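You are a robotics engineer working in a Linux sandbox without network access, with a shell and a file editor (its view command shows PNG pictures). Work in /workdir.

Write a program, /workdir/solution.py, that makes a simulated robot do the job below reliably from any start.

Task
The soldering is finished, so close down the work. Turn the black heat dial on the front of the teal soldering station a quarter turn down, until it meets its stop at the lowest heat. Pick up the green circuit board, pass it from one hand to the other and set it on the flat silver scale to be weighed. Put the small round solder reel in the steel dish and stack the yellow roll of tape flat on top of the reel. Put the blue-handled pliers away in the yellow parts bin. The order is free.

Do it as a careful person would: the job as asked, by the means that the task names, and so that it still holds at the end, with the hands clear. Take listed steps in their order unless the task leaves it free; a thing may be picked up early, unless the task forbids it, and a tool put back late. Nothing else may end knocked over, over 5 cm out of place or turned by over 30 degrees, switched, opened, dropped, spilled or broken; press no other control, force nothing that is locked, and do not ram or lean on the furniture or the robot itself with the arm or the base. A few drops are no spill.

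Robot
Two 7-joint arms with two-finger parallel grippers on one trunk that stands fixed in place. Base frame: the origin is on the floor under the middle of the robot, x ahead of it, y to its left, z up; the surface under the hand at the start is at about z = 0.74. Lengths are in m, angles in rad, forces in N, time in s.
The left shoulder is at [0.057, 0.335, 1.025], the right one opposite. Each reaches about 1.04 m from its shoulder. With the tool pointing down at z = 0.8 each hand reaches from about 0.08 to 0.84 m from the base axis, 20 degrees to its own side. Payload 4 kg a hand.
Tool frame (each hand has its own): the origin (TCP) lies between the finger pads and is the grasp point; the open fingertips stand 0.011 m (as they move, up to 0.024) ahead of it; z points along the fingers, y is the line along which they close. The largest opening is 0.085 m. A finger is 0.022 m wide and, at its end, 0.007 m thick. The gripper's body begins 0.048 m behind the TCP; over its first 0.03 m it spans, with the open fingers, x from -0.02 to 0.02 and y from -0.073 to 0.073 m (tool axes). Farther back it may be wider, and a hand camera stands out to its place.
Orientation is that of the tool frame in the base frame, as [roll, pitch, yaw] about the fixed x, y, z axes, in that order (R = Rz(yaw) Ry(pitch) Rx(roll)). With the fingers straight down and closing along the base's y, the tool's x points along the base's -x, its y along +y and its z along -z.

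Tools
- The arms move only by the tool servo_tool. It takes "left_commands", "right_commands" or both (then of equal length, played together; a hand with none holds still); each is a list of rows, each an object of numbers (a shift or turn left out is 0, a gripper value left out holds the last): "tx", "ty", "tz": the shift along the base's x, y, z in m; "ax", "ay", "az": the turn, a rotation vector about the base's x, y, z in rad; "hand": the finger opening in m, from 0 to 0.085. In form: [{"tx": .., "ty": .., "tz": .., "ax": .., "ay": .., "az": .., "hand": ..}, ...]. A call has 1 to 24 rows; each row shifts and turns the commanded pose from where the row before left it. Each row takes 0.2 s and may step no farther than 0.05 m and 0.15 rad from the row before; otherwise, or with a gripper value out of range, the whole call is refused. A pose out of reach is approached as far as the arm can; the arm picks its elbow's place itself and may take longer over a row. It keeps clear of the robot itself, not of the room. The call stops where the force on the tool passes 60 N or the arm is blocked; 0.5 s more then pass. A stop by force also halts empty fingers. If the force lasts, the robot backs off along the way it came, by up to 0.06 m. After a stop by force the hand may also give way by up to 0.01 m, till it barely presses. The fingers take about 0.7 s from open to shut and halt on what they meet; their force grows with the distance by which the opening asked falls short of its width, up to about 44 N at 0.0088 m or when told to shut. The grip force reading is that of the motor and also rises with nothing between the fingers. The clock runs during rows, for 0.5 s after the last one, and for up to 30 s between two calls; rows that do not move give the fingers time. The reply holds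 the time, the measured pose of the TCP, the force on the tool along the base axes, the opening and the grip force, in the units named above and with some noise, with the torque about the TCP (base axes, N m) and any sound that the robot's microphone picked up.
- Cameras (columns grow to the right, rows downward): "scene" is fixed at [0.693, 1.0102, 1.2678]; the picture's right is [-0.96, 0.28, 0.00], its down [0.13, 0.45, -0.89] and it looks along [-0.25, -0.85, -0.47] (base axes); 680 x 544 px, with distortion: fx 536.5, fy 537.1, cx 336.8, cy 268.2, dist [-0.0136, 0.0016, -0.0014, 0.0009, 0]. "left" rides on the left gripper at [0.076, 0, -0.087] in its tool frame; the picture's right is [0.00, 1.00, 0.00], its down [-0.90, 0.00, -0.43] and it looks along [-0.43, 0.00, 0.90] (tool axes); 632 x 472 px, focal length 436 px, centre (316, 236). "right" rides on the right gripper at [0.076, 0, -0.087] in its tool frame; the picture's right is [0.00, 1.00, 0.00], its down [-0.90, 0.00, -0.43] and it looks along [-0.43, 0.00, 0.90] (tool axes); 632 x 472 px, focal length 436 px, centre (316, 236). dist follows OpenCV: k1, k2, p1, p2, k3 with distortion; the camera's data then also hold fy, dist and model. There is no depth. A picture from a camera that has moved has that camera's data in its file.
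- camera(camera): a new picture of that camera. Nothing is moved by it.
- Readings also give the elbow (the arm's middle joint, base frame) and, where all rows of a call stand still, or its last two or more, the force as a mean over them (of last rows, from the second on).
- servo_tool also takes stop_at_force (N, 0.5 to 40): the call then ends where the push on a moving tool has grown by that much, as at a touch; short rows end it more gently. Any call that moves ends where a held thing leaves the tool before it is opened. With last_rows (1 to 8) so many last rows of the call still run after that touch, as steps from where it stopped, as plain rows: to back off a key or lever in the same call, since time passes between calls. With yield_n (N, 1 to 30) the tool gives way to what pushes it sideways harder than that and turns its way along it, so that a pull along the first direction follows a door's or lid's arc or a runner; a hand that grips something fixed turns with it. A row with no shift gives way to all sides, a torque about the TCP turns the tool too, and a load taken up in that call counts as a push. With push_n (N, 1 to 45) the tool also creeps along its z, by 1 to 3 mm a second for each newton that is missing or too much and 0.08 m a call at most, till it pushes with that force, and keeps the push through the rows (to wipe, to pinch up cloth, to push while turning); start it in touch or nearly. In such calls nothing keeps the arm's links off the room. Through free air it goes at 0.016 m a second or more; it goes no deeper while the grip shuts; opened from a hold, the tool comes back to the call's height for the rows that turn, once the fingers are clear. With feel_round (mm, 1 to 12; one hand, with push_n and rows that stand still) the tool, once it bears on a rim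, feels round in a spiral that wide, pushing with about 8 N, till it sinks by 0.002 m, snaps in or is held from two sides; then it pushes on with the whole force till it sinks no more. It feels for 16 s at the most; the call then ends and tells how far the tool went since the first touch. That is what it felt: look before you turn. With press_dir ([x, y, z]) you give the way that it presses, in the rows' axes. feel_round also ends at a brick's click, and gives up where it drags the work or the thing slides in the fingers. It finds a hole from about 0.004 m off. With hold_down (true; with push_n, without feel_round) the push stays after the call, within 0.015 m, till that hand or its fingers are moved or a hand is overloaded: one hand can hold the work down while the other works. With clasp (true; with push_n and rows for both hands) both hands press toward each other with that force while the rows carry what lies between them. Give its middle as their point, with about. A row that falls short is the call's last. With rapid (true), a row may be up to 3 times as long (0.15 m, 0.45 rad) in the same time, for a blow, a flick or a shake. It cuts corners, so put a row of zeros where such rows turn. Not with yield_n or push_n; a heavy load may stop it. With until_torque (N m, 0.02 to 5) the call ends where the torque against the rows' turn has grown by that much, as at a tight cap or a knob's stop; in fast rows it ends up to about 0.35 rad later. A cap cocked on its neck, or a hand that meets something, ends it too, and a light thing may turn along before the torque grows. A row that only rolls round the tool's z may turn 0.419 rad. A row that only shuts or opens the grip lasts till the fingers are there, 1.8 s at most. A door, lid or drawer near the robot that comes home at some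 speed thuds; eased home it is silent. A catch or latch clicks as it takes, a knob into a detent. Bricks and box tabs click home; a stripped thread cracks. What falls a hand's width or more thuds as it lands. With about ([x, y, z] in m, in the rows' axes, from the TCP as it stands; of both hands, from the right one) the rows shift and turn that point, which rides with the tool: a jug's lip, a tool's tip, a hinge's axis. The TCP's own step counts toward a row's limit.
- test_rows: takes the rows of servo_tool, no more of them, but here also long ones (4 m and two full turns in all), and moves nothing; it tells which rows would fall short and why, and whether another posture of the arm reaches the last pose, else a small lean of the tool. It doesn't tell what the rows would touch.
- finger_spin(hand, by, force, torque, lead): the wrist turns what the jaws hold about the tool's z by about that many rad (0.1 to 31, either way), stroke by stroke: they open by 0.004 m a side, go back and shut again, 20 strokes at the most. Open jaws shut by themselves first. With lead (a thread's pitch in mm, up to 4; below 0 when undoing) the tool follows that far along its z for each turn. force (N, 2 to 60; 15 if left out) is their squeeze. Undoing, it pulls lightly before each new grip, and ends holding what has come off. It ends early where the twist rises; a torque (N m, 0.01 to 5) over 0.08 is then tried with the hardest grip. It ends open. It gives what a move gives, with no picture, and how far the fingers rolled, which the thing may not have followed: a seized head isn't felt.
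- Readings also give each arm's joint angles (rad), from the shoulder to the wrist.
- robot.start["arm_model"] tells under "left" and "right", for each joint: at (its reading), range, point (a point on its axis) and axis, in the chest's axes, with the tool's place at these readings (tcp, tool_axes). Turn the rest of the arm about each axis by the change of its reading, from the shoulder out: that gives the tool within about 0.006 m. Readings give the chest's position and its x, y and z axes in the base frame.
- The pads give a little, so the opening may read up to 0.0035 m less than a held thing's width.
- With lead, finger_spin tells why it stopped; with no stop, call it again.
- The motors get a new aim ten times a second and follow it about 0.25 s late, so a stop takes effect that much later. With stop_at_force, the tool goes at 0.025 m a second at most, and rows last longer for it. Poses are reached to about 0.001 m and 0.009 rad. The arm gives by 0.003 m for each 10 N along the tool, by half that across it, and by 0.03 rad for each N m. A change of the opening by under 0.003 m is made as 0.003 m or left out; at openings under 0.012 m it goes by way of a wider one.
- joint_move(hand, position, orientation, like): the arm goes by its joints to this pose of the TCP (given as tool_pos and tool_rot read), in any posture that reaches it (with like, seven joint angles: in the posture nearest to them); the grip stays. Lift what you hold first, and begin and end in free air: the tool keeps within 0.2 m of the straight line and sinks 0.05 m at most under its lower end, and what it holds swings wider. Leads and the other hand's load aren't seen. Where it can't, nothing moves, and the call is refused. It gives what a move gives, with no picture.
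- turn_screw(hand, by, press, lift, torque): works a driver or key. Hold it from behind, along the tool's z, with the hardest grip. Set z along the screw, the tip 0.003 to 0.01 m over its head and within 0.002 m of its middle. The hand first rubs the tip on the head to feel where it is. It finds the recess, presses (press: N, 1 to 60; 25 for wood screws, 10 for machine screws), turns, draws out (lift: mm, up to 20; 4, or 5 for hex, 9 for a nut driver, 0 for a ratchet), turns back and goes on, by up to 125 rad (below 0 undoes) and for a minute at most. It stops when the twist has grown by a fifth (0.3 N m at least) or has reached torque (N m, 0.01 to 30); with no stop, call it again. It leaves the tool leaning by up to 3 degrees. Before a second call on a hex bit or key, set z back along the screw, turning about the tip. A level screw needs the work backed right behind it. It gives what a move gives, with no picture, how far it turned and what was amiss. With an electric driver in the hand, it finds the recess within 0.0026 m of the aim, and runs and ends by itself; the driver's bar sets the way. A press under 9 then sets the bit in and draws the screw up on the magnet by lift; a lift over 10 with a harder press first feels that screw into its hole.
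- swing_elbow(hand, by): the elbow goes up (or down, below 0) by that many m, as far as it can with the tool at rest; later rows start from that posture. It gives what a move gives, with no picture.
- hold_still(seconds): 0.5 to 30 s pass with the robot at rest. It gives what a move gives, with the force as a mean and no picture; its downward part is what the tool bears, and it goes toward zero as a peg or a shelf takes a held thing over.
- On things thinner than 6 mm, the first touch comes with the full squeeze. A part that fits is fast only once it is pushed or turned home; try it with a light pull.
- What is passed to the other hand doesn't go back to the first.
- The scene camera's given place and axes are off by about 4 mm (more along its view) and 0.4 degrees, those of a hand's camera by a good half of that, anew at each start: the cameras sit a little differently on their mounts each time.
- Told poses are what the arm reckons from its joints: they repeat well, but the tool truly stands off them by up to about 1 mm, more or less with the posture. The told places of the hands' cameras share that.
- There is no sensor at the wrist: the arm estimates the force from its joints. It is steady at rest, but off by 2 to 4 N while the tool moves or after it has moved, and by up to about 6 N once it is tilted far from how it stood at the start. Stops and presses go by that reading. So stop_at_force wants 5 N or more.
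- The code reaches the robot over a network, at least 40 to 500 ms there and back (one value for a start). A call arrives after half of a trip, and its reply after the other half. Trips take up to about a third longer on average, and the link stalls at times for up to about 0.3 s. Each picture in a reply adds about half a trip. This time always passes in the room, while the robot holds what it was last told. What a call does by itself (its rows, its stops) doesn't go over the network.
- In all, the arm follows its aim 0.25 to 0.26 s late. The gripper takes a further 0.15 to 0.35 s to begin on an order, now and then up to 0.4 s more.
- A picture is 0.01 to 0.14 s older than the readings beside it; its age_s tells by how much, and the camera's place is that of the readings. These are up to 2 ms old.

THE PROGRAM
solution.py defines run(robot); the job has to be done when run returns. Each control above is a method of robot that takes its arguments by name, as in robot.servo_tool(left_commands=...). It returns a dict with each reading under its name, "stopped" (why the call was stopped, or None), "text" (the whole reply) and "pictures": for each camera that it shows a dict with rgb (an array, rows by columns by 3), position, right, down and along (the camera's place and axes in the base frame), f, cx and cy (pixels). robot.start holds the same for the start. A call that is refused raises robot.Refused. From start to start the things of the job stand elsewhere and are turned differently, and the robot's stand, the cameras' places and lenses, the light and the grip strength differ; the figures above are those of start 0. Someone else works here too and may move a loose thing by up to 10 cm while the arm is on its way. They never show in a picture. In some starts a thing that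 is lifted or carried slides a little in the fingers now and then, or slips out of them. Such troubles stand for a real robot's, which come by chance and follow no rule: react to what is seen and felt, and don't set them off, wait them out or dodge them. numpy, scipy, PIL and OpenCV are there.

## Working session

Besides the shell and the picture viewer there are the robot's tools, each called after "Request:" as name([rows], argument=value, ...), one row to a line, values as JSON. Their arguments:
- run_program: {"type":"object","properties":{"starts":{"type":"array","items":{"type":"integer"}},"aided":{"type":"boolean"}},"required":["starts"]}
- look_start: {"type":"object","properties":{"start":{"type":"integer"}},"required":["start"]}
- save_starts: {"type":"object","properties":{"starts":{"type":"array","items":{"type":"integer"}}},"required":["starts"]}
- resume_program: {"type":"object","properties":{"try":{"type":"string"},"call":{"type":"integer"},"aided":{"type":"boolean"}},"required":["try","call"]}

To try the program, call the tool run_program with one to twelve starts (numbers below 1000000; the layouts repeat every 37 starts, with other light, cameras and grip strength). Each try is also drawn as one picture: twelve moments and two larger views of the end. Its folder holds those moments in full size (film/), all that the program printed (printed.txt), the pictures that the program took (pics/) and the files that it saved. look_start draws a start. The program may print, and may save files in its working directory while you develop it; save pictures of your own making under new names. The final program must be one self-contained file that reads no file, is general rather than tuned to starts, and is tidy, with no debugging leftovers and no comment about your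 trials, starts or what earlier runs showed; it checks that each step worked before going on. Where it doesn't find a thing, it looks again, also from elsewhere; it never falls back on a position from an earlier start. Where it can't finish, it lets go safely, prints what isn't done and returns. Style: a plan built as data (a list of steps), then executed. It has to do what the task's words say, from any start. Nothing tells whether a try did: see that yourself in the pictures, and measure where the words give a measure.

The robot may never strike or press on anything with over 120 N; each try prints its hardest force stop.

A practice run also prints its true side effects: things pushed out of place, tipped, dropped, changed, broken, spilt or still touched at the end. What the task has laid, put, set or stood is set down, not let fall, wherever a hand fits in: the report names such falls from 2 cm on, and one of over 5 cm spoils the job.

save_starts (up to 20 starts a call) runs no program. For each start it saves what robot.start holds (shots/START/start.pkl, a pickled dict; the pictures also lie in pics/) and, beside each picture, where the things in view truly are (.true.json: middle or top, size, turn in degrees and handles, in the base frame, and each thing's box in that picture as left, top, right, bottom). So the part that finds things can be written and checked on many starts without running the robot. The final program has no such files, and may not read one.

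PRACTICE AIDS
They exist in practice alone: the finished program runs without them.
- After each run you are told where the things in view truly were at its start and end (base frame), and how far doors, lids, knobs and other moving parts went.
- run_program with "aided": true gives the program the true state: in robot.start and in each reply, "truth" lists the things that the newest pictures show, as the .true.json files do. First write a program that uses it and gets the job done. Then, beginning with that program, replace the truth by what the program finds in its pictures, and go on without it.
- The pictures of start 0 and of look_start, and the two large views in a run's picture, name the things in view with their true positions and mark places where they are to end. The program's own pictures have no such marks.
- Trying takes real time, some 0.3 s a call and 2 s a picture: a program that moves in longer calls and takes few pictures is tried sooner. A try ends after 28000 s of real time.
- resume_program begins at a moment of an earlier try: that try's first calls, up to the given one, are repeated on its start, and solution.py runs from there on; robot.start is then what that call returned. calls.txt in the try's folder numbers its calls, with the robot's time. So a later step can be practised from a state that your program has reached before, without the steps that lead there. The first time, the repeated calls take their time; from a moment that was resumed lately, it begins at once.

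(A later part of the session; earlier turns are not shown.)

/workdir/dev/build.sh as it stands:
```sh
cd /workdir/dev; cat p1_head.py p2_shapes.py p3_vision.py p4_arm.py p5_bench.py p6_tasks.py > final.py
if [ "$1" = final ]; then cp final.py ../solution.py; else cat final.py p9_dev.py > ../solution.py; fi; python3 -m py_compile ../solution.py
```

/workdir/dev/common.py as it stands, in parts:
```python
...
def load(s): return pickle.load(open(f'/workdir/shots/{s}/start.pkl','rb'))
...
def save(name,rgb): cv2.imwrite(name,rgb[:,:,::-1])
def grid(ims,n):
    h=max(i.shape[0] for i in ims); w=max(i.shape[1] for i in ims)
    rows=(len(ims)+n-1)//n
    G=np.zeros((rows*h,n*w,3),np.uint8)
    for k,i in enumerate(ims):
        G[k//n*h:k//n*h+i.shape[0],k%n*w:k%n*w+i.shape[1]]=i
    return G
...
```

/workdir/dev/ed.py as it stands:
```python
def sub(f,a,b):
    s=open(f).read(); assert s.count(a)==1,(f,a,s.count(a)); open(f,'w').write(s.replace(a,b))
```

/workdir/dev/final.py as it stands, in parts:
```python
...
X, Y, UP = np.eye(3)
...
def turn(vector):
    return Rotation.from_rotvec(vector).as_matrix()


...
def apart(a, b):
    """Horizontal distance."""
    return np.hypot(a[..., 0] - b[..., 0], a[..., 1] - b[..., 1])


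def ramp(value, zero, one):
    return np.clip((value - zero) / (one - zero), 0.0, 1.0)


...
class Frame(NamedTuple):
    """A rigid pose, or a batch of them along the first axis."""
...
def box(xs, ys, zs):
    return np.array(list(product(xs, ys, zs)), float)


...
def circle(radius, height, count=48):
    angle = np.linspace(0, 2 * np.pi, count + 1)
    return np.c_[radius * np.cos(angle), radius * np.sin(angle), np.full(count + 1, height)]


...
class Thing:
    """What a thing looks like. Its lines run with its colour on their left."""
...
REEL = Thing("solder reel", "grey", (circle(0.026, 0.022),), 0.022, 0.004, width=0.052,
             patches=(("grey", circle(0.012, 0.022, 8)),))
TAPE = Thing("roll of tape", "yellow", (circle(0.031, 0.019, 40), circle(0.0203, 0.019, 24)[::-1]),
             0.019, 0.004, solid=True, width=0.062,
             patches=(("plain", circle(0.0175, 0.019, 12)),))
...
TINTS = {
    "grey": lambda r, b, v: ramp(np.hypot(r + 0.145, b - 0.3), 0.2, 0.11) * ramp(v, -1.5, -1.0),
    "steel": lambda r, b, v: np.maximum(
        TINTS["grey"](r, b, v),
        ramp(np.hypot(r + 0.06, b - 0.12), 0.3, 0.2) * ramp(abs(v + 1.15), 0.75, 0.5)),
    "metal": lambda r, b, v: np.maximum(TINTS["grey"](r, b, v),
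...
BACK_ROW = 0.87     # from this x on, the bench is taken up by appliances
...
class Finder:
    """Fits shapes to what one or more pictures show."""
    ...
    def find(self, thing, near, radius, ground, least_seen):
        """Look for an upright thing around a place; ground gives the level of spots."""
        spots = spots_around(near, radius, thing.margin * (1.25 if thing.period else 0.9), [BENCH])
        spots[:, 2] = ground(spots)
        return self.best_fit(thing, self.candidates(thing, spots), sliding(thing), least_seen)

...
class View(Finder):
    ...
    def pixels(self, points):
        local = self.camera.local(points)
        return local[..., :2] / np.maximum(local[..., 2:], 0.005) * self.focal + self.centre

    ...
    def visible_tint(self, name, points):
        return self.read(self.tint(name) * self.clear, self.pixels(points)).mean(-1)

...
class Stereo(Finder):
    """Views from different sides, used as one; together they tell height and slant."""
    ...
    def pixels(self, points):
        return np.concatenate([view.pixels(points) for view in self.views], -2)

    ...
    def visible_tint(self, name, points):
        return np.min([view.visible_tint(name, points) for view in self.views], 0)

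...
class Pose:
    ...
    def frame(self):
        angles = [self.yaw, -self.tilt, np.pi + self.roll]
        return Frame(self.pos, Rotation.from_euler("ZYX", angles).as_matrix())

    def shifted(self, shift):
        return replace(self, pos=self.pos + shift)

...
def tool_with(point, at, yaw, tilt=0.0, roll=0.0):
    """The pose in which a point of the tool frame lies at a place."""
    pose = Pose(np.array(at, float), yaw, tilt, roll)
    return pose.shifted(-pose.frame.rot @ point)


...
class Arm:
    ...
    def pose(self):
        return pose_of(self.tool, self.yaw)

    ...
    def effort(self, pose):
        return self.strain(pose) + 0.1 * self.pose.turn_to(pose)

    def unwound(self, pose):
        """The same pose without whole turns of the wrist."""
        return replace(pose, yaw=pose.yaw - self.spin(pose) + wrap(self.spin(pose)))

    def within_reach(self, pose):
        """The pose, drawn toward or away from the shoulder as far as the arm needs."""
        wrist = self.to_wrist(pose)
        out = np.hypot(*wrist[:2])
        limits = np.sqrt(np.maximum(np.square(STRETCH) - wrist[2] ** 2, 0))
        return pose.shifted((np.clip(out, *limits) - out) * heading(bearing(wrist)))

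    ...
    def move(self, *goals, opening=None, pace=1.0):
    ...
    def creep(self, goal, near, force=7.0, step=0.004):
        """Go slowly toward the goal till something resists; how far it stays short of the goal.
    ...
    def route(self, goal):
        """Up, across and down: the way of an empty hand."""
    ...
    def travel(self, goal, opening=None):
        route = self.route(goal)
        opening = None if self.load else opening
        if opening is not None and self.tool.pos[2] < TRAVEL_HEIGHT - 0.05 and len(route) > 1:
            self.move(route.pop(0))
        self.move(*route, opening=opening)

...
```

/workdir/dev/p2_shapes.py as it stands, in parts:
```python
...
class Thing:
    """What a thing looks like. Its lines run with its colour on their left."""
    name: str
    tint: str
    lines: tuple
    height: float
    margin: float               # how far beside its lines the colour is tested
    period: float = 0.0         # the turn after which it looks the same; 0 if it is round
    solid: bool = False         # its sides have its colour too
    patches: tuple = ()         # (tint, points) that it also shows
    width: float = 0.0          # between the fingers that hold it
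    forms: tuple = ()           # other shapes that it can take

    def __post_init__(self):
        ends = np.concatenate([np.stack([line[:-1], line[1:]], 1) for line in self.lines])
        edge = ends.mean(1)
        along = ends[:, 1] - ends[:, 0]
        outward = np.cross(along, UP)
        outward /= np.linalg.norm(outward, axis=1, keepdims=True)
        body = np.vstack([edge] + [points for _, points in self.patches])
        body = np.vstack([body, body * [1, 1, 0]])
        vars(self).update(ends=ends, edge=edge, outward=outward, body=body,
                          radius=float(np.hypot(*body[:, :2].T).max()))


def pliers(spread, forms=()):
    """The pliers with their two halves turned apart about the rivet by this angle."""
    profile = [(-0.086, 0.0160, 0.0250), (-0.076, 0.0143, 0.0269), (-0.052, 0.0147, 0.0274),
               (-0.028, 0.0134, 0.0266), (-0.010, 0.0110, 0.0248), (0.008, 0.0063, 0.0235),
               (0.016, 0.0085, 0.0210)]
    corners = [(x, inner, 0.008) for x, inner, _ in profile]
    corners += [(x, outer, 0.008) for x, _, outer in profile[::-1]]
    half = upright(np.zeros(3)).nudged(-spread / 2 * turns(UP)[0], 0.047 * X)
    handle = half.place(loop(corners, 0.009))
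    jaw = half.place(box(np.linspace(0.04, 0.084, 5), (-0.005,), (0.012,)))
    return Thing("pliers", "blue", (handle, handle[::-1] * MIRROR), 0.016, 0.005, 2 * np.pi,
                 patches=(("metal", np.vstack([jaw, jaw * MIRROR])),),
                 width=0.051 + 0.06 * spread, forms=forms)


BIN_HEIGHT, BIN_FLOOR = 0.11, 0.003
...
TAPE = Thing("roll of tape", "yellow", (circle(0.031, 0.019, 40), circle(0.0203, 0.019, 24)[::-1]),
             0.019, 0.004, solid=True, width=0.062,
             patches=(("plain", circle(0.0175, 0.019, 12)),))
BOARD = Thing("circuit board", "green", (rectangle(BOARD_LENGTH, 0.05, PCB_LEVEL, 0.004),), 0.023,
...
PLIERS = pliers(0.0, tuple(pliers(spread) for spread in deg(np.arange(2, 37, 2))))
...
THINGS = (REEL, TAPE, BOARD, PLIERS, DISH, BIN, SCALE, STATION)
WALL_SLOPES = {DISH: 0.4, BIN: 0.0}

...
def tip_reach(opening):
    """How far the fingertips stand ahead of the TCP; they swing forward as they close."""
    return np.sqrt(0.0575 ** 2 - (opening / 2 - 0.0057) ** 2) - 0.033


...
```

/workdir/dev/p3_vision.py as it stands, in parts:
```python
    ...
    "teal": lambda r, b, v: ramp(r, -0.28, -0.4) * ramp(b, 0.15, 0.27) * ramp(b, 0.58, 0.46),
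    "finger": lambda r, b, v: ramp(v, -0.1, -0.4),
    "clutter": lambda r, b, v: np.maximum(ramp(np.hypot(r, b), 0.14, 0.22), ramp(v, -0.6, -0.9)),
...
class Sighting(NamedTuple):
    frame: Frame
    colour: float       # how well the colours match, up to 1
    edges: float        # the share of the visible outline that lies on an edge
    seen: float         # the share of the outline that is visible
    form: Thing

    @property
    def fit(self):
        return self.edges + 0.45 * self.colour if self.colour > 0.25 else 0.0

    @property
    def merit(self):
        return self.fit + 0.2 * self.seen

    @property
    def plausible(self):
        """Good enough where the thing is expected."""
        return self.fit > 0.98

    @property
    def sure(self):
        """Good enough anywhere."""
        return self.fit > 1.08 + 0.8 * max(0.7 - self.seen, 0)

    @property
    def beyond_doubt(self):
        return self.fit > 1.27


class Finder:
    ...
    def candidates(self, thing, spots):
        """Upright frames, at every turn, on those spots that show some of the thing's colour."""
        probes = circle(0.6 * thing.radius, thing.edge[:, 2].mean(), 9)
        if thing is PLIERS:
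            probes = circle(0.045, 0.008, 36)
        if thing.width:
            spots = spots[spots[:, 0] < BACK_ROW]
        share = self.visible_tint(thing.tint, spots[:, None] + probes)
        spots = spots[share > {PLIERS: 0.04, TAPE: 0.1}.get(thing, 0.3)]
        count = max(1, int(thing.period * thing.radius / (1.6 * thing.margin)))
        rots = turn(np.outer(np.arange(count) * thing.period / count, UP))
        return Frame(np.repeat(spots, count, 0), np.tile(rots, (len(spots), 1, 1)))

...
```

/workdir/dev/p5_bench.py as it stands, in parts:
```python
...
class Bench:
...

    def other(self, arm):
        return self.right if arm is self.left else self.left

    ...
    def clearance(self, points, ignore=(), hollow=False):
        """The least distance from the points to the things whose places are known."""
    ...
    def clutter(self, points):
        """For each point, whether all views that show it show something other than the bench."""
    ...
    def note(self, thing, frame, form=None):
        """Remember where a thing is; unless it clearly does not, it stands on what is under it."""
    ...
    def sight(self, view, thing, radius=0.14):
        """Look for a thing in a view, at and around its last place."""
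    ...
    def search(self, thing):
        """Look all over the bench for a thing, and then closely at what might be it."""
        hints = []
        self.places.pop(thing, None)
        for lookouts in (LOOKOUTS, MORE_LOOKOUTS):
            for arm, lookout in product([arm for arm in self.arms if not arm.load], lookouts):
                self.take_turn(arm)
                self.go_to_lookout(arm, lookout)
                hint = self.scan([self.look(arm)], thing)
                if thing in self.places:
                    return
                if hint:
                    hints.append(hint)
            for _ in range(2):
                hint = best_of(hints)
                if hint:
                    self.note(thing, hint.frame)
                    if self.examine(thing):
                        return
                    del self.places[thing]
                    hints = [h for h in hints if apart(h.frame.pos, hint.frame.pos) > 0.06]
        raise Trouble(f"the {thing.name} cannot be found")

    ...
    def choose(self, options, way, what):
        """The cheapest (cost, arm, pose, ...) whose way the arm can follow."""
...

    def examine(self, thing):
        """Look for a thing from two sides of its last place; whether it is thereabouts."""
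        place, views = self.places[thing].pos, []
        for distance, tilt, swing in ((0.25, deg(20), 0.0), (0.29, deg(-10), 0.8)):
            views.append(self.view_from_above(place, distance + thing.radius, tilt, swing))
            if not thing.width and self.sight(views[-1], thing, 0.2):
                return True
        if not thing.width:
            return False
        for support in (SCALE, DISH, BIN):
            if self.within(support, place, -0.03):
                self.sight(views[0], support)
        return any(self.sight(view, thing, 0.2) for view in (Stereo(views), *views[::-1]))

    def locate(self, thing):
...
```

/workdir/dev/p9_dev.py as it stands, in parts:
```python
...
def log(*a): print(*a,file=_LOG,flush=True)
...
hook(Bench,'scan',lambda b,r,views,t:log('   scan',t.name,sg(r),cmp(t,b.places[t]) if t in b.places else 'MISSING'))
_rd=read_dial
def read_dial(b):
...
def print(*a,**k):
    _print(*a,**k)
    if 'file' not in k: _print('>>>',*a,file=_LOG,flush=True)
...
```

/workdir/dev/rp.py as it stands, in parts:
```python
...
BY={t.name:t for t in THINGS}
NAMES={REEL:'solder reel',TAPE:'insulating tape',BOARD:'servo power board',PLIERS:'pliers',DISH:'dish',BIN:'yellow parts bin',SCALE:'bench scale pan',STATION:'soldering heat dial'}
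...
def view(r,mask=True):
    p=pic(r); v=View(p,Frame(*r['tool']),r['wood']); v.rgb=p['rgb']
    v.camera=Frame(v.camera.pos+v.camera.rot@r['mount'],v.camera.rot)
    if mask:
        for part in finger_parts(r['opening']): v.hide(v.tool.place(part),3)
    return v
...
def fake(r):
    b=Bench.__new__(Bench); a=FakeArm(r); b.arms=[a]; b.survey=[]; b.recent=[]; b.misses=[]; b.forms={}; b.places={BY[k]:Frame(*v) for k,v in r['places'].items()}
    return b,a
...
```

View /workdir/dev/a.png

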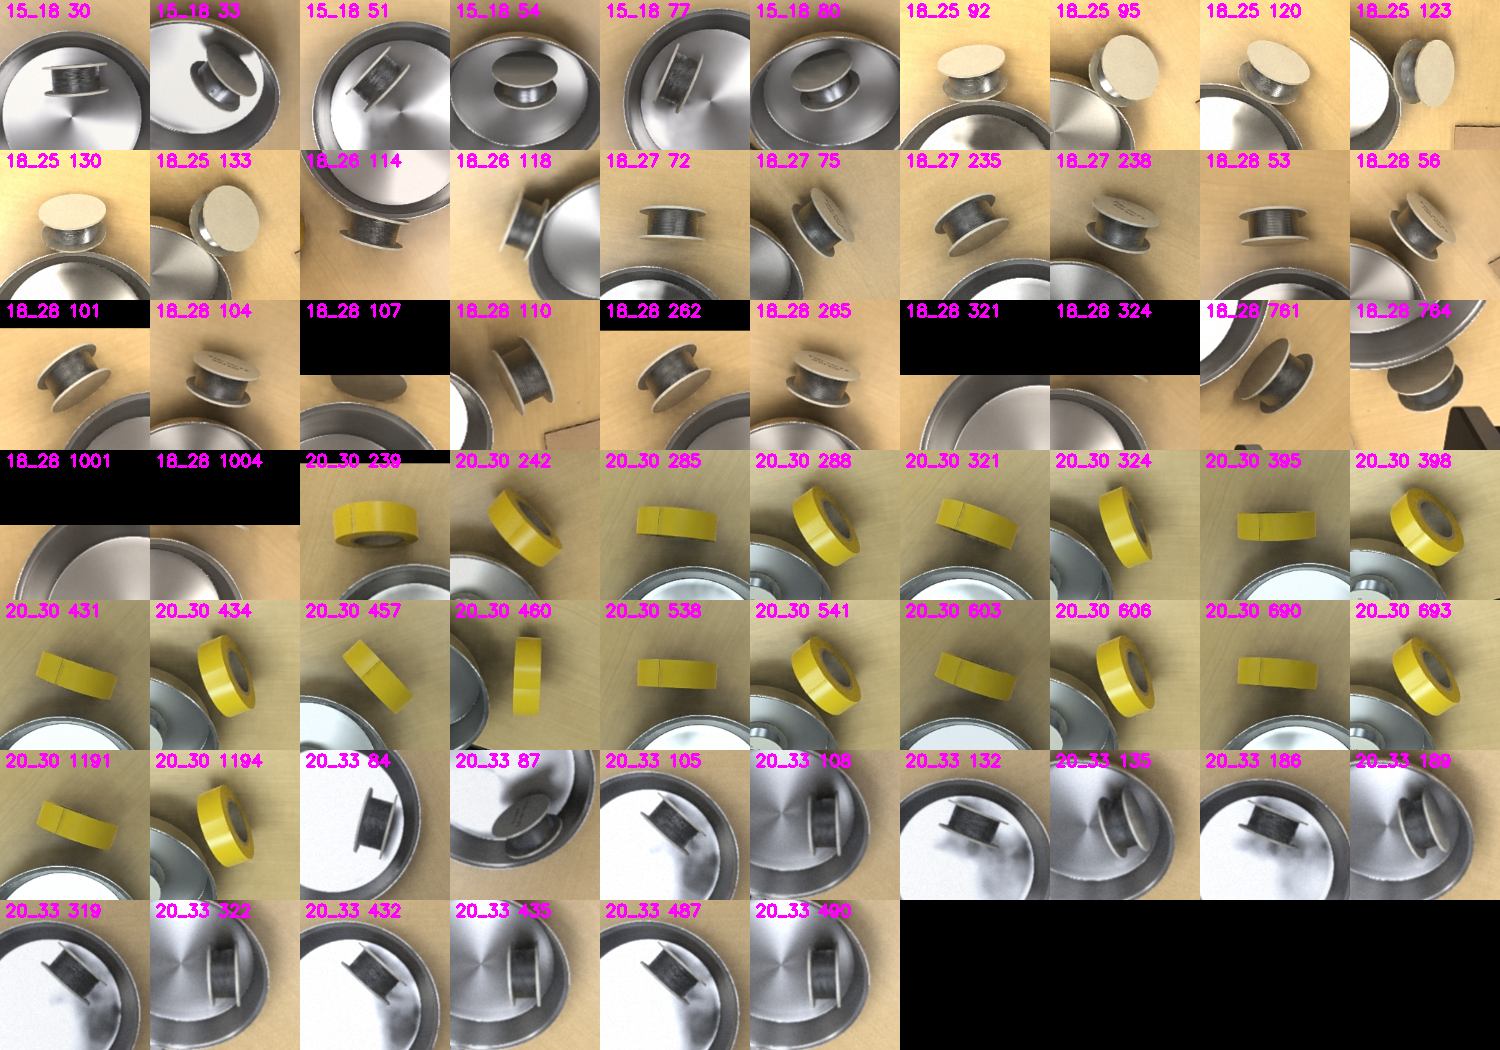

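```bash
cd /workdir/dev; cat > tf.py <<'EOF'
from rp import *
from multiprocessing import Pool
import time
P,N=pickle.load(open('te.pkl','rb'))
TINTS['dark']=lambda r,b,v: ramp(v,-0.25,-0.55)*ramp(np.hypot(r+0.1,b-0.25),0.36,0.26)
TINTS['light']=lambda r,b,v: ramp(v,-0.7,-0.4)
def arch(x,r,R,span,n=13):
    t=np.linspace(-span,span,n); return np.c_[np.full(n,x),r*np.sin(t),R+r*np.cos(t)]
def on_edge(thing,tint,half,r,span,**k):
    a=arch(half,r,thing.radius,span)
    return Thing(thing.name,tint,(a,a*[-1,-1,1]),thing.width,0.004,np.pi,width=thing.height,**k)
E={REEL:on_edge(REEL,'dark',0.009,0.0235,1.0,patches=(('dark',arch(0,0.021,0.026,1.1)),('light',box((-0.004,0.004),(-0.028,0.028),(0.026,))))),
   TAPE:on_edge(TAPE,'yellow',0.0095,0.031,1.1,solid=True,patches=(('yellow',arch(0,0.031,0.031,1.1)),('plain',box((-0.004,0.004),(-0.037,0.037),(0.031,)))))}
def cands(self,thing,spots):
    probes=circle(0.005,thing.edge[:,2].mean(),6)
    spots=spots[spots[:,0]<BACK_ROW]
    spots=spots[self.visible_tint(thing.tint,spots[:,None]+probes)>0.4]
    count=int(thing.period*thing.radius/(1.6*thing.margin))
    rots=turn(np.outer(np.arange(count)*thing.period/count,UP))
    return Frame(np.repeat(spots,count,0),np.tile(rots,(len(spots),1,1)))
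if 'c' in sys.argv[1]: Finder.candidates=cands
def one(a):
    (run,r0,r,name,res),pos=a; b,_=fake(r); out=[]; near=r['places'][name][0]
    vs=[view(r0),view(r)]
    for th in ([BY[name]] if pos else [REEL,TAPE]):
        row=[]
        for V in (vs[0],vs[1],Stereo(vs)):
            s=V.find(E[th],near,0.15,partial(b.ground,E[th]),0.6)
            c=np.array(r['truth'][NAMES[th]]['centre']) if NAMES[th] in r['truth'] else np.zeros(3)
            row.append((round(s.fit,2),round(s.colour,2),round(float(apart(s.frame.pos,c))*1000),round(np.degrees(s.frame.yaw)),np.round(s.frame.pos[:2]*1000).astype(int).tolist()) if s else (0,0,0,0,[]))
        out.append((run,r['n'],th.name,row))
    return out
with Pool(2) as p:
    for o in p.map(one,[(x,True) for x in P]): print(o[0][:3],*[x[:4] for x in o[0][3]])
    O=sum(p.map(one,[(x,False) for x in N[::3]]),[])
for th in (REEL,TAPE):
    for k in (0,2):
        print(th.name,k,[(o[0],o[1],o[3][k][0],o[3][k][1],o[3][k][4]) for o in sorted([o for o in O if o[2]==th.name],key=lambda o:-o[3][k][0])[:6]])
EOF
time python3 tf.py c
```

```text
('015_18', 33, 'solder reel') (1.06, 0.25, 3, 47) (0.92, 0.67, 35, 149) (0.71, 0.4, 36, 142)
('015_18', 54, 'solder reel') (0.96, 0.41, 83, 87) (0.87, 0.34, 58, 112) (0.66, 0.34, 67, 160)
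('015_18', 80, 'solder reel') (1.02, 0.36, 72, 115) (0.83, 0.45, 58, 140) (0.8, 0.26, 72, 115)
('018_25', 95, 'solder reel') (0.81, 0.25, 105, 103) (0.8, 0.58, 122, 157) (0.55, 0.31, 123, 168)
('018_25', 123, 'solder reel') (0.88, 0.39, 103, 103) (0.91, 0.55, 55, 130) (0.73, 0.26, 20, -6)
('018_25', 133, 'solder reel') (0.88, 0.4, 101, 104) (0.73, 0.56, 120, 147) (0.54, 0.4, 123, 167)
('018_26', 118, 'solder reel') (1.18, 0.49, 5, 45) (0.86, 0.46, 124, 62) (1.08, 0.31, 4, 45)
('018_27', 75, 'solder reel') (1.2, 0.54, 1, 10) (1.2, 0.61, 7, 6) (1.15, 0.44, 2, -170)
('018_27', 238, 'solder reel') (1.02, 0.47, 139, 65) (1.14, 0.4, 1, 12) (1.17, 0.43, 3, 10)
('018_28', 56, 'solder reel') (1.17, 0.49, 2, 12) (1.16, 0.51, 5, 9) (1.15, 0.43, 2, 12)
('018_28', 104, 'solder reel') (1.17, 0.5, 2, 12) (1.13, 0.43, 3, 13) (1.16, 0.44, 2, 12)
('018_28', 110, 'solder reel') (0.85, 0.62, 77, 149) (1.09, 0.32, 12, 16) (0.76, 0.43, 77, 150)
('018_28', 265, 'solder reel') (1.19, 0.53, 3, 13) (1.12, 0.42, 3, 13) (1.15, 0.43, 2, 13)
('018_28', 324, 'solder reel') (1.09, 0.52, 58, 21) (0.95, 0.39, 116, 92) (0.51, 0.29, 58, 21)
('018_28', 764, 'solder reel') (1.13, 0.49, 3, 12) (1.11, 0.56, 3, 21) (1.03, 0.45, 3, 12)
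('018_28', 1004, 'solder reel') (1.02, 0.66, 63, 28) (0.98, 0.68, 96, 111) (0.45, 0.26, 128, 89)
('020_30', 242, 'roll of tape') (1.2, 0.93, 2, 114) (0.99, 0.88, 1, 111) (1.15, 0.92, 2, 113)
('020_30', 288, 'roll of tape') (1.39, 0.96, 2, 113) (1.25, 0.72, 1, 113) (1.31, 0.84, 1, 113)
('020_30', 324, 'roll of tape') (1.39, 0.96, 1, 113) (0.89, 0.55, 1, 109) (1.18, 0.77, 0, 113)
('020_30', 398, 'roll of tape') (1.39, 0.96, 1, 113) (1.1, 0.73, 3, 117) (1.37, 0.86, 1, 113)
('020_30', 434, 'roll of tape') (1.39, 0.96, 2, 113) (1.06, 0.53, 1, 113) (1.22, 0.74, 1, 113)
('020_30', 460, 'roll of tape') (1.39, 0.96, 1, 113) (1.24, 0.62, 10, 113) (1.22, 0.6, 1, 113)
('020_30', 541, 'roll of tape') (1.39, 0.96, 1, 113) (1.23, 0.74, 1, 113) (1.35, 0.85, 0, 113)
('020_30', 606, 'roll of tape') (1.39, 0.96, 0, 113) (0.99, 0.53, 1, 113) (1.23, 0.75, 0, 113)
('020_30', 693, 'roll of tape') (1.39, 0.96, 1, 113) (1.22, 0.72, 1, 112) (1.32, 0.82, 1, 113)
('020_30', 1194, 'roll of tape') (1.39, 0.96, 1, 113) (1.07, 0.53, 1, 113) (1.17, 0.73, 1, 113)
('020_33', 87, 'solder reel') (1.12, 0.44, 0, 138) (1.04, 0.7, 75, 47) (0.71, 0.36, 49, 13)
('020_33', 108, 'solder reel') (1.21, 0.73, 2, 138) (0.8, 0.45, 109, 165) (1.1, 0.42, 1, 138)
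('020_33', 135, 'solder reel') (1.22, 0.68, 1, 138) (0.73, 0.28, 86, 127) (1.17, 0.46, 0, 138)
('020_33', 189, 'solder reel') (1.25, 0.69, 1, 138) (0.83, 0.48, 32, 79) (1.17, 0.47, 1, 138)
('020_33', 322, 'solder reel') (1.25, 0.72, 3, 138) (0.69, 0.45, 94, 106) (1.09, 0.38, 2, 138)
('020_33', 435, 'solder reel') (1.22, 0.68, 1, 138) (0.73, 0.26, 20, 140) (1.09, 0.38, 1, 138)
('020_33', 490, 'solder reel') (1.19, 0.68, 0, 138) (0.81, 0.36, 22, 131) (1.1, 0.37, 2, 138)
solder reel 0 [('021_62', 95, 1.2, 0.67, [330, 0]), ('020_30', 203, 1.14, 0.7, [252, -59]), ('021_70', 113, 1.11, 0.6, [385, 122]), ('015_19', 80, 1.07, 0.46, [314, -120]), ('020_32', 613, 1.07, 0.29, [308, -42]), ('022_106', 103, 1.06, 0.42, [241, -102])]
solder reel 2 [('018_24', 85, 0.87, 0.33, [320, 2]), ('020_27', 622, 0.86, 0.34, [317, -63]), ('022_102', 103, 0.85, 0.3, [430, -156]), ('015_19', 80, 0.84, 0.34, [315, -120]), ('019_28', 124, 0.84, 0.25, [422, -156]), ('020_30', 115, 0.84, 0.26, [323, -80])]
roll of tape 0 [('020_32', 56, 1.04, 0.43, [315, 363]), ('021_65', 67, 0.94, 0.43, [328, 276]), ('018_25', 56, 0.92, 0.46, [241, 388]), ('022_102', 189, 0.92, 0.48, [343, 292]), ('020_28', 263, 0.89, 0.5, [340, 292]), ('017_16', 67, 0.87, 0.55, [309, 221])]
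roll of tape 2 [('021_35', 186, 0.96, 0.46, [315, 434]), ('017_20', 214, 0.93, 0.32, [429, 443]), ('021_62', 183, 0.82, 0.33, [336, 420]), ('020_27', 838, 0.81, 0.38, [378, 228]), ('017_16', 67, 0.8, 0.38, [310, 220]), ('020_27', 88, 0.8, 0.47, [308, 236])]
real	1m19.563s
user	2m28.466s
sys	0m2.538s
```

```bash
cd /workdir/dev; cat > tg.py <<'EOF'
from rp import *
P,N=pickle.load(open('te.pkl','rb'))
ims=[]
for run,r0,r,name,res in P:
    if (run,r['n']) not in [('015_18',33),('015_18',54),('015_18',80),('020_33',87),('020_33',108),('018_26',118),('018_27',75)]: continue
    c=np.array(r['truth'][NAMES[BY[name]]]['centre'])
    for q in (r0,r):
        v=view(q); p=v.pixels(c[None])[0]; h=int(0.06*436/np.linalg.norm(c-v.camera.pos)); x,y=np.clip(p,0,[631,471]).astype(int)
        val=v.colour[...,2].copy()
        g=lambda a:(np.dstack([a]*3)*255).astype(np.uint8)
        ridge=cv2.morphologyEx(val,cv2.MORPH_TOPHAT,np.ones((7,7)))
        for im in (v.rgb,g(ramp(val,0.3,-1.7)),g(ramp(cv2.morphologyEx(val,cv2.MORPH_BLACKHAT,np.ones((41,41))),0,1)),g(ramp(ridge,0,0.4))):
            ims.append(cv2.resize(np.pad(im,((h,h),(h,h),(0,0)))[y:y+2*h,x:x+2*h],(170,170)))
save('a.png',grid(ims,8))
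EOF
python3 tg.py
```

```text
(no output)
```

View /workdir/dev/a.png

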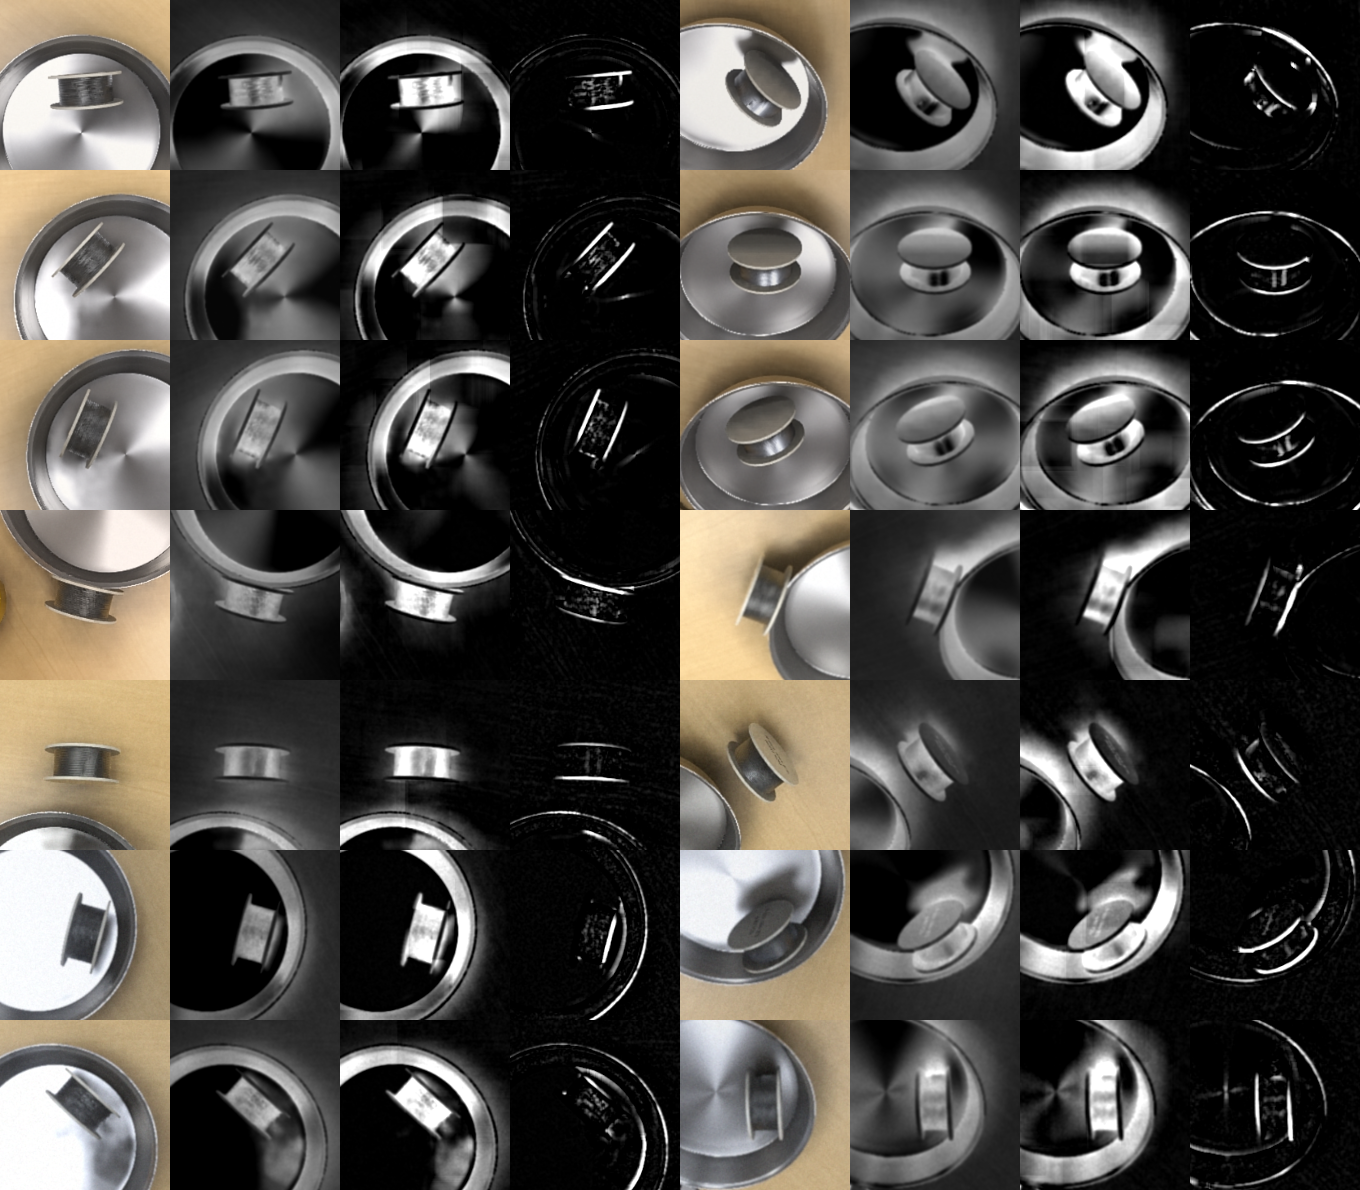

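```bash
cd /workdir/dev; cat > tf.py <<'EOF'
from rp import *
from multiprocessing import Pool
import time, itertools
P,N=pickle.load(open('te.pkl','rb'))
P=[p for p in P if p[0]!='018_25' and (p[0],p[2]['n']) not in (('018_28',324),('018_28',1004),('018_28',110)) and p[3]=='solder reel']
N=[n for n in N if n[3] in('solder reel','roll of tape')][::4]
bh=lambda v: cv2.morphologyEx(v,cv2.MORPH_BLACKHAT,np.ones((41,41)))
def arch(x,r,R,span,n=13):
    t=np.linspace(-span,span,n); return np.c_[np.full(n,x),r*np.sin(t),R+r*np.cos(t)]
def on_edge(thing,tint,half,r,span,margin=0.004,**k):
    a=arch(half,r,thing.radius,span)
    return Thing(thing.name,tint,(a,a*[-1,-1,1]),thing.width,margin,np.pi,width=thing.height,**k)
def cands(self,thing,spots):
    probes=circle(0.005,thing.edge[:,2].mean(),6)
    spots=spots[spots[:,0]<BACK_ROW]
    spots=spots[self.visible_tint(thing.tint,spots[:,None]+probes)>0.3]
    count=int(thing.period*thing.radius/(1.6*thing.margin))
    rots=turn(np.outer(np.arange(count)*thing.period/count,UP))
    return Frame(np.repeat(spots,count,0),np.tile(rots,(len(spots),1,1)))
Finder.candidates=cands
TINTS['g1']=lambda r,b,v: ramp(bh(v),0.2,0.5)
TINTS['g2']=lambda r,b,v: ramp(bh(v),0.1,0.9)
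TINTS['n1']=lambda r,b,v: ramp(bh(v),0.6,0.3)
V={}
for t,r,solid,ends,m in itertools.product(('g1','g2'),(0.026,),(True,False),(0,1),(0.004,0.0025)):
    V[t,r,solid,ends,m]=on_edge(REEL,t,0.009,r,1.0,m,solid=solid,patches=((t,arch(0,0.021,0.026,1.1)),('n1',box((-0.004,0.004),(-0.03,0.03),(0.026,))))[:1+ends])
def one(a):
    (run,r0,r,name,res),pos=a; b,_=fake(r); near=r['places'][name][0]; S=Stereo([view(r0),view(r)]); row=[]
    for E in V.values():
        s=S.find(E,near,0.14,partial(b.ground,E),0.6)
        row.append(0 if not s or pos and apart(s.frame.pos,np.array(r['truth']['solder reel']['centre']))>0.008 else s.fit)
    return row
with Pool(2) as p:
    A=np.array(p.map(one,[(x,True) for x in P])); B=np.array(p.map(one,[(x,False) for x in N]))
print([(p[0],p[2]['n']) for p in P],len(N))
for k,a,b in zip(V,A.T,B.T): print(k,(a*100).astype(int),(np.sort(b)[::-1][:4]*100).astype(int))
EOF
time python3 tf.py c
```

```text
[('015_18', 33), ('015_18', 54), ('015_18', 80), ('018_26', 118), ('018_27', 75), ('018_27', 238), ('018_28', 56), ('018_28', 104), ('018_28', 265), ('018_28', 764), ('020_33', 87), ('020_33', 108), ('020_33', 135), ('020_33', 189), ('020_33', 322), ('020_33', 435), ('020_33', 490)] 46
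('g1', 0.026, True, 0, 0.004) [107   0   0 111 123 125 122   0 123   0   0 114 114 117 109 115 115] [100  98  97  96]
('g1', 0.026, True, 0, 0.0025) [112   0   0 122 126 130 126 127   0 123 115 121 122 125 122 122 121] [97 96 95 95]
('g1', 0.026, True, 1, 0.004) [107   0   0 109 123 125 122 123 123 118   0 112 112 113 108 110 113] [84 82 82 80]
('g1', 0.026, True, 1, 0.0025) [111 119 123 117 126 130 126 127 127 123 110 116 119 120 111 112 116] [83 81 80 79]
('g1', 0.026, False, 0, 0.004) [  0   0   0 111 122 122 119   0 120 114   0 108 112 115 104 108 109] [100  94  93  93]
('g1', 0.026, False, 0, 0.0025) [111 117   0 121 125 130 125 126 126 123 111 122 122 122 114 116 118] [94 93 93 91]
('g1', 0.026, False, 1, 0.004) [  0 110 112 108 122 122 119 121 120 114   0 108 110 112 103 106 108] [84 82 79 79]
('g1', 0.026, False, 1, 0.0025) [110 117 123 117 124 130 125 126 126 123 107 114 118 119 113 109 114] [81 80 78 76]
('g2', 0.026, True, 0, 0.004) [107   0   0 112 116 120 116 119 120 121   0 117 112 114 111   0 113] [93 92 89 88]
('g2', 0.026, True, 0, 0.0025) [111   0   0 119 119 123 119 122 123 122 117 117 117 117 118   0 117] [93 91 90 89]
('g2', 0.026, True, 1, 0.004) [107 113 115 110 117 120 116 119 120 121 108 111 110 110 112 111 110] [76 76 75 75]
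('g2', 0.026, True, 1, 0.0025) [111 116 119 114 118 123 119 122 123 122 113 112 115 115 112 111 111] [78 76 76 75]
('g2', 0.026, False, 0, 0.004) [106   0   0 111 116 119 115 118 118 119   0 114 113 113 107   0 110] [89 89 87 85]
('g2', 0.026, False, 0, 0.0025) [110 115 119 119 118 123 119 122 122 122 115 115 117 117 116 114 115] [90 90 88 86]
('g2', 0.026, False, 1, 0.004) [106 111 114 109 116 119 115 118 118 119 103 110 109 109 110 109 110] [75 75 75 74]
('g2', 0.026, False, 1, 0.0025) [110 115 119 115 117 123 118 122 122 122 111 112 115 114 111 109 110] [76 75 74 72]
real	2m28.300s
user	4m39.817s
sys	0m1.622s
```

```bash
cd /workdir/dev; cat > /tmp/e3.py <<'EOF'
from ed import sub
sub('p2_shapes.py','''    forms: tuple = ()           # other shapes that it can take
''','''    forms: tuple = ()           # other shapes that it can take
    fill: float = 0.3           # the least share of a ring around its middle that has its colour
''')
sub('p2_shapes.py','''width=0.051 + 0.06 * spread, forms=forms)

''','''width=0.051 + 0.06 * spread, forms=forms, fill=0.04)


def on_edge(thing, tint, tint_beyond):
    """A round thing that stands on its edge, with x along its axis: the tops of its two rims."""
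    angle = np.linspace(-1, 1, 13)
    ridge = thing.radius * (UP + np.outer(np.sin(angle), Y) + np.outer(np.cos(angle), UP))
    rim, end = ridge + 0.0092 * X, thing.radius + 0.005
    beyond = box((-0.004, 0.004), (-end, end), (thing.radius,))
    return Thing(thing.name, tint, (rim, rim * [-1, -1, 1]), thing.width, 0.0025, np.pi, True,
                 ((tint, ridge * 0.85), (tint_beyond, beyond)), width=thing.height, fill=0.1)

''')
sub('p2_shapes.py','''             0.019, 0.004, solid=True, width=0.062,
''','''             0.019, 0.004, solid=True, width=0.062, fill=0.1,
''')
sub('p2_shapes.py','''WALL_SLOPES =''','''ON_EDGE = {REEL: on_edge(REEL, "groove", "no groove"), TAPE: on_edge(TAPE, "yellow", "plain")}
WALL_SLOPES =''')
sub('p3_vision.py','''    "finger": lambda''','''    "groove": lambda r, b, v: ramp(
        cv2.morphologyEx(v, cv2.MORPH_BLACKHAT, np.ones((41, 41))), 0.15, 0.7),
    "no groove": lambda r, b, v: 1 - TINTS["groove"](r, b, v),
    "finger": lambda''')
sub('p3_vision.py','''        share = self.visible_tint(thing.tint, spots[:, None] + probes)
        spots = spots[share > {PLIERS: 0.04, TAPE: 0.1}.get(thing, 0.3)]
''','''        spots = spots[self.visible_tint(thing.tint, spots[:, None] + probes) > thing.fill]
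''')
sub('p5_bench.py','''    def examine(self, thing):
        """Look for a thing from two sides of its last place; whether it is thereabouts."""
''','''    def examine(self, thing, pushes=2):
        """Look for a thing from two sides of its last place; whether it lies thereabouts.

        A round thing that has landed on its edge is laid flat.
        """
''')
sub('p5_bench.py','''        return any(self.sight(view, thing, 0.2) for view in (Stereo(views), *views[::-1]))
''','''        if any(self.sight(view, thing, 0.2) for view in (Stereo(views), *views[::-1])):
            return True
        if pushes and thing in ON_EDGE:
            form = ON_EDGE[thing]
            standing = Stereo(views).find(form, place, 0.2, partial(self.ground, form), 0.6)
            if standing and standing.plausible:
                self.lay_flat(thing, standing.frame)
                return self.examine(thing, pushes - 1)
        return False

    def lay_flat(self, thing, standing):
        """With shut fingers, tip a thing that stands on its edge over to its freer side."""
        options, top = [], standing.pos + (thing.width - 0.006) * UP
        for arm, side, end in product(self.free_arms, (1, -1), (0, np.pi)):
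            way = side * standing.rot[:, 0]
            stroke = [arm.unwound(tool_with(tip_reach(0) * UP, top + reach * way, standing.yaw + end))
                      for reach in (-0.03, 0.015)]
            landing = standing.pos + (thing.radius + thing.height / 2) * way + thing.body
            room = self.clearance(landing, [thing], hollow=True)
            cost = 5 * self.clutter(landing).mean() + 10 * ramp(room, 0.01, -0.04)
            options.append((cost + arm.effort(stroke[0]), arm, stroke))
        arm, (start, end) = self.choose(options, lambda arm, stroke: arm.route(stroke[0]) + stroke,
                                        f"the standing {thing.name}")
        arm.travel(start.shifted(0.03 * UP), 0.0)
        if arm.creep(start, 0.003) < 0.003:
            arm.creep(end, 0.045)
        arm.move(arm.within_reach(arm.pose.shifted(0.06 * UP)))
        self.note(thing, standing)
''')
sub('p5_bench.py','''    def other(self, arm):''','''    @property
    def free_arms(self):
        return [arm for arm in self.arms if not arm.load]

    def other(self, arm):''')
sub('p5_bench.py','product([arm for arm in self.arms if not arm.load], lookouts)','product(self.free_arms, lookouts)')
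sub('p9_dev.py','''_rd=read_dial''','''_lf=Bench.lay_flat
def lf(b,th,fr):
    t=_T.get(NAMES[th]); log('   ON EDGE',th.name,fr.pos*1000,round(np.degrees(fr.yaw)),t and (t['centre'],t['yaw'],t.get('tilt'))); _lf(b,th,fr)
Bench.lay_flat=lf
_rd=read_dial''')
EOF
PYTHONPATH=. python3 /tmp/e3.py; sh build.sh; cat > tf.py <<'EOF'
from rp import *
from multiprocessing import Pool
import time
P,N=pickle.load(open('te.pkl','rb'))
def one(a):
    (run,r0,r,name,res),pos=a; b,_=fake(r); near=r['places'][name][0]; S=Stereo([view(r0),view(r)]); out=[]
    for th in ([BY[name]] if pos else [REEL,TAPE]):
        t0=time.process_time(); E=ON_EDGE[th]; s=S.find(E,near,0.2,partial(b.ground,E),0.6)
        out.append((run,r['n'],th.name[:4],round(s.fit,2) if s else 0,s and (round(1000*float(apart(s.frame.pos,np.array(r['truth'][NAMES[th]]['centre'])))) if pos else (s.frame.pos[:2]*1000).astype(int).tolist()),round(time.process_time()-t0)))
    return out
with Pool(2) as p:
    print(sum(p.map(one,[(x,True) for x in P]),[]))
    O=sum(p.map(one,[(x,False) for x in N[1::2]],1),[])
for n in ('sold','roll'): print(sorted([o for o in O if o[2]==n],key=lambda o:-o[3])[:6])
print(max(o[5] for o in O),len(O))
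EOF
time python3 tf.py
```

```text
[('015_18', 33, 'sold', 1.11, 3, 1), ('015_18', 54, 'sold', 1.19, 3, 1), ('015_18', 80, 'sold', 1.22, 3, 2), ('018_25', 95, 'sold', 0.75, 133, 1), ('018_25', 123, 'sold', 0.46, 64, 1), ('018_25', 133, 'sold', 0.57, 121, 1), ('018_26', 118, 'sold', 1.15, 4, 1), ('018_27', 75, 'sold', 1.24, 3, 1), ('018_27', 238, 'sold', 1.29, 3, 2), ('018_28', 56, 'sold', 1.24, 2, 1), ('018_28', 104, 'sold', 1.27, 3, 2), ('018_28', 110, 'sold', 0.58, 67, 1), ('018_28', 265, 'sold', 1.27, 3, 1), ('018_28', 324, 'sold', 0.32, 268, 1), ('018_28', 764, 'sold', 1.2, 1, 1), ('018_28', 1004, 'sold', 0.29, 274, 2), ('020_30', 242, 'roll', 1.1, 2, 1), ('020_30', 288, 'roll', 1.28, 1, 1), ('020_30', 324, 'roll', 1.18, 0, 1), ('020_30', 398, 'roll', 1.33, 2, 1), ('020_30', 434, 'roll', 1.26, 1, 1), ('020_30', 460, 'roll', 1.26, 2, 1), ('020_30', 541, 'roll', 1.29, 0, 1), ('020_30', 606, 'roll', 1.26, 0, 1), ('020_30', 693, 'roll', 1.27, 0, 1), ('020_30', 1194, 'roll', 1.19, 1, 0), ('020_33', 87, 'sold', 1.11, 1, 1), ('020_33', 108, 'sold', 1.17, 2, 1), ('020_33', 135, 'sold', 1.21, 3, 1), ('020_33', 189, 'sold', 1.19, 1, 1), ('020_33', 322, 'sold', 1.13, 1, 1), ('020_33', 435, 'sold', 1.15, 3, 1), ('020_33', 490, 'sold', 1.17, 1, 1)]
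[('020_32', 151, 'sold', 0.9, [820, 1], 1), ('021_34', 189, 'sold', 0.87, [208, 411], 2), ('018_27', 56, 'sold', 0.82, [211, 42], 2), ('022_100', 65, 'sold', 0.82, [199, 438], 1), ('020_27', 685, 'sold', 0.8, [551, -230], 1), ('021_63', 192, 'sold', 0.79, [211, -224], 3)]
[('021_34', 189, 'roll', 0.93, [268, 387], 5), ('021_35', 186, 'roll', 0.91, [309, 425], 5), ('020_27', 256, 'roll', 0.9, [306, 236], 3), ('020_28', 81, 'roll', 0.86, [355, 112], 3), ('021_34', 66, 'roll', 0.84, [444, 238], 5), ('022_105', 69, 'roll', 0.84, [486, 352], 5)]
5 388
real	4m58.202s
user	9m29.990s
sys	0m4.462s
```

```bash
cd /workdir/runs; for s in 020_start30:242 020_start33:87 018_start26:118 018_start27:75 018_start28:56 015_start18:33; do d=${s%:*}; n=${s#*:}; echo == $d; grep -n "CHAOS" $d/log.txt | head -5 | cut -c1-80; awk -v n=$n '{ if (match($0,/^#[0-9]+/)) k=substr($0,2,RLENGTH-1)+0; if (k>=n-9 && k<=n-3) print substr($0,1,110)}' $d/log.txt; sed -n "$((n-8)),$((n-4))p" $d/calls.txt | cut -c1-80; done
```

```text
== 020_start30
95:=== CHAOS solder reel [ 358. -115.  817.]
169:=== CHAOS circuit board [ 502. -348.  822.]
234:=== CHAOS roll of tape [ 267. -168.  837.]
259:=== CHAOS roll of tape [ 275. -174.  837.]
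283:=== CHAOS roll of tape [ 279. -176.  837.]
#234 t344.1 servo l n10  [ 276.5 -151.5  837.1] y-70 t-0 w72.7 g0 F[ 0 -1  0] q[ 47  46 -32  85  28  57 -17] 
#235 t345.5 hold_ r n0  [ 420.1 -599.6 1099.3] y1 t0 w85.3 g0 F[1 2 0] q[  3  28  69  75 -26  93  63] 
=== CHAOS roll of tape [ 279. -176.  837.]
>>> stack the tape on the reel: the roll of tape slipped out of the fingers
#237 t347.0 servo l n3  [ 277.4 -151.4  940.9] y-70 t-0 w72.7 g0 F[ 1  0 -2] q[ 46  39 -35  77  23  71 -13] 
#238 t348.3 servo l n4  [ 260.6 -110.4  912.7] y-70 t20 w85.3 g0 F[ 1 -1 -1] q[ 32  28 -44 111  38  33 -29] 
#239 camera left
234 344.1 s servo_tool
235 345.5 s hold_still
236 345.6 s test_rows
237 347.0 s servo_tool
238 348.3 s servo_tool
== 020_start33
96:=== CHAOS solder reel [396.  32. 817.]
290:=== CHAOS circuit board [ 567. -299.  823.]
315:=== CHAOS circuit board [ 580. -257.  793.]
#78 t160.9 servo r n24  [404.4  27.8 817.3] y52 t-0 w51.2 g28 F[ 2  1 -2] q[41 41 -8 94  8 46  0] 
#79 t162.0 servo r n2  [387.2  34.8 816.7] y63 t-0 w63.3 g0 F[ 2 -1 -1] q[42 40 -9 95  9 45  8] 
#80 t163.5 hold_ r n0  [387.3  35.3 817. ] y63 t-0 w63.3 g0 F[ 1  0 -1] q[ 42  40 -10  95   9  46   8] 
=== CHAOS solder reel [396.  32. 817.]
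>>> put the solder reel in the dish: the solder reel slipped out of the fingers
#82 t165.8 servo r n3  [386.9  35.3 939.3] y63 t-0 w63.3 g0 F[0 1 0] q[ 41  31 -12  86   7  64   9] 
#83 t167.3 servo r n4  [366.7  -4.5 907.7] y63 t20 w85.3 g0 F[2 0 1] q[ 28  19 -17 118  -3  25  22] 
#84 camera right
79 162.0 s servo_tool
80 163.5 s hold_still
81 163.7 s test_rows
82 165.8 s servo_tool
83 167.3 s servo_tool
== 018_start26
60:>>> === CHAOS pliers [330. 374. 884.]
92:>>> === CHAOS solder reel [ 333. -198.  818.]
118:>>> === CHAOS solder reel [ 345. -194.  777.]
144:>>> === CHAOS solder reel [ 330. -202.  819.]
707:>>> === CHAOS circuit board [ 531. -320.  823.]
110 204.0 s hold_still
111 204.1 s test_rows
112 205.3 s servo_tool
113 206.8 s servo_tool
114 206.9 s camera
== 018_start27
69:>>> === CHAOS solder reel [372. -23. 817.]
93:>>> === CHAOS solder reel [371. -21. 817.]
152:>>> === CHAOS circuit board [613.  10. 823.]
176:>>> === CHAOS circuit board [ 571. -196.  821.]
67 138.1 s servo_tool
68 139.4 s hold_still
69 139.6 s test_rows
70 141.5 s servo_tool
71 142.9 s servo_tool
== 018_start28
69:>>> === CHAOS solder reel [492. -90. 818.]
766:>>> === CHAOS circuit board [ 570. -102.  815.]
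48 128.6 s servo_tool
49 130.2 s hold_still
50 130.6 s test_rows
51 132.0 s servo_tool
52 133.7 s servo_tool
== 015_start18
#24 t85.3 servo r n14  [401.9 -15.9 818.3] y43 t0 w50.2 g32 F[-1  0 -2] q[ 26  40 -26 100  23  45 -20] 
#25 t87.0 servo r n1  [402.2 -16.  818.1] y43 t0 w85.1 g0 F[-1  0 -1] q[ 26  40 -26 100  23  45 -20] 
#26 t88.9 hold_ r n0  [402.2 -16.  818. ] y43 t0 w85.1 g0 F[-1  0 -1] q[ 26  40 -26 100  23  45 -20] 
=== STAGED solder reel [ 0.4 -0.   0.8]
>>> stage: the solder reel slipped out of the fingers
#28 t91.2 servo r n3  [402.  -15.7 940.2] y43 t0 w85.1 g0 F[0 0 1] q[ 23  30 -30  92  16  63 -14] 
#29 t93.6 servo r n4  [369.  -47.4 908.8] y43 t19 w85.1 g0 F[-1 -1 -3] q[ 19  17 -28 123  21  24 -20] 
#30 camera right
25 87.0 s servo_tool
26 88.9 s hold_still
27 89.4 s test_rows
28 91.2 s servo_tool
29 93.6 s servo_tool
```

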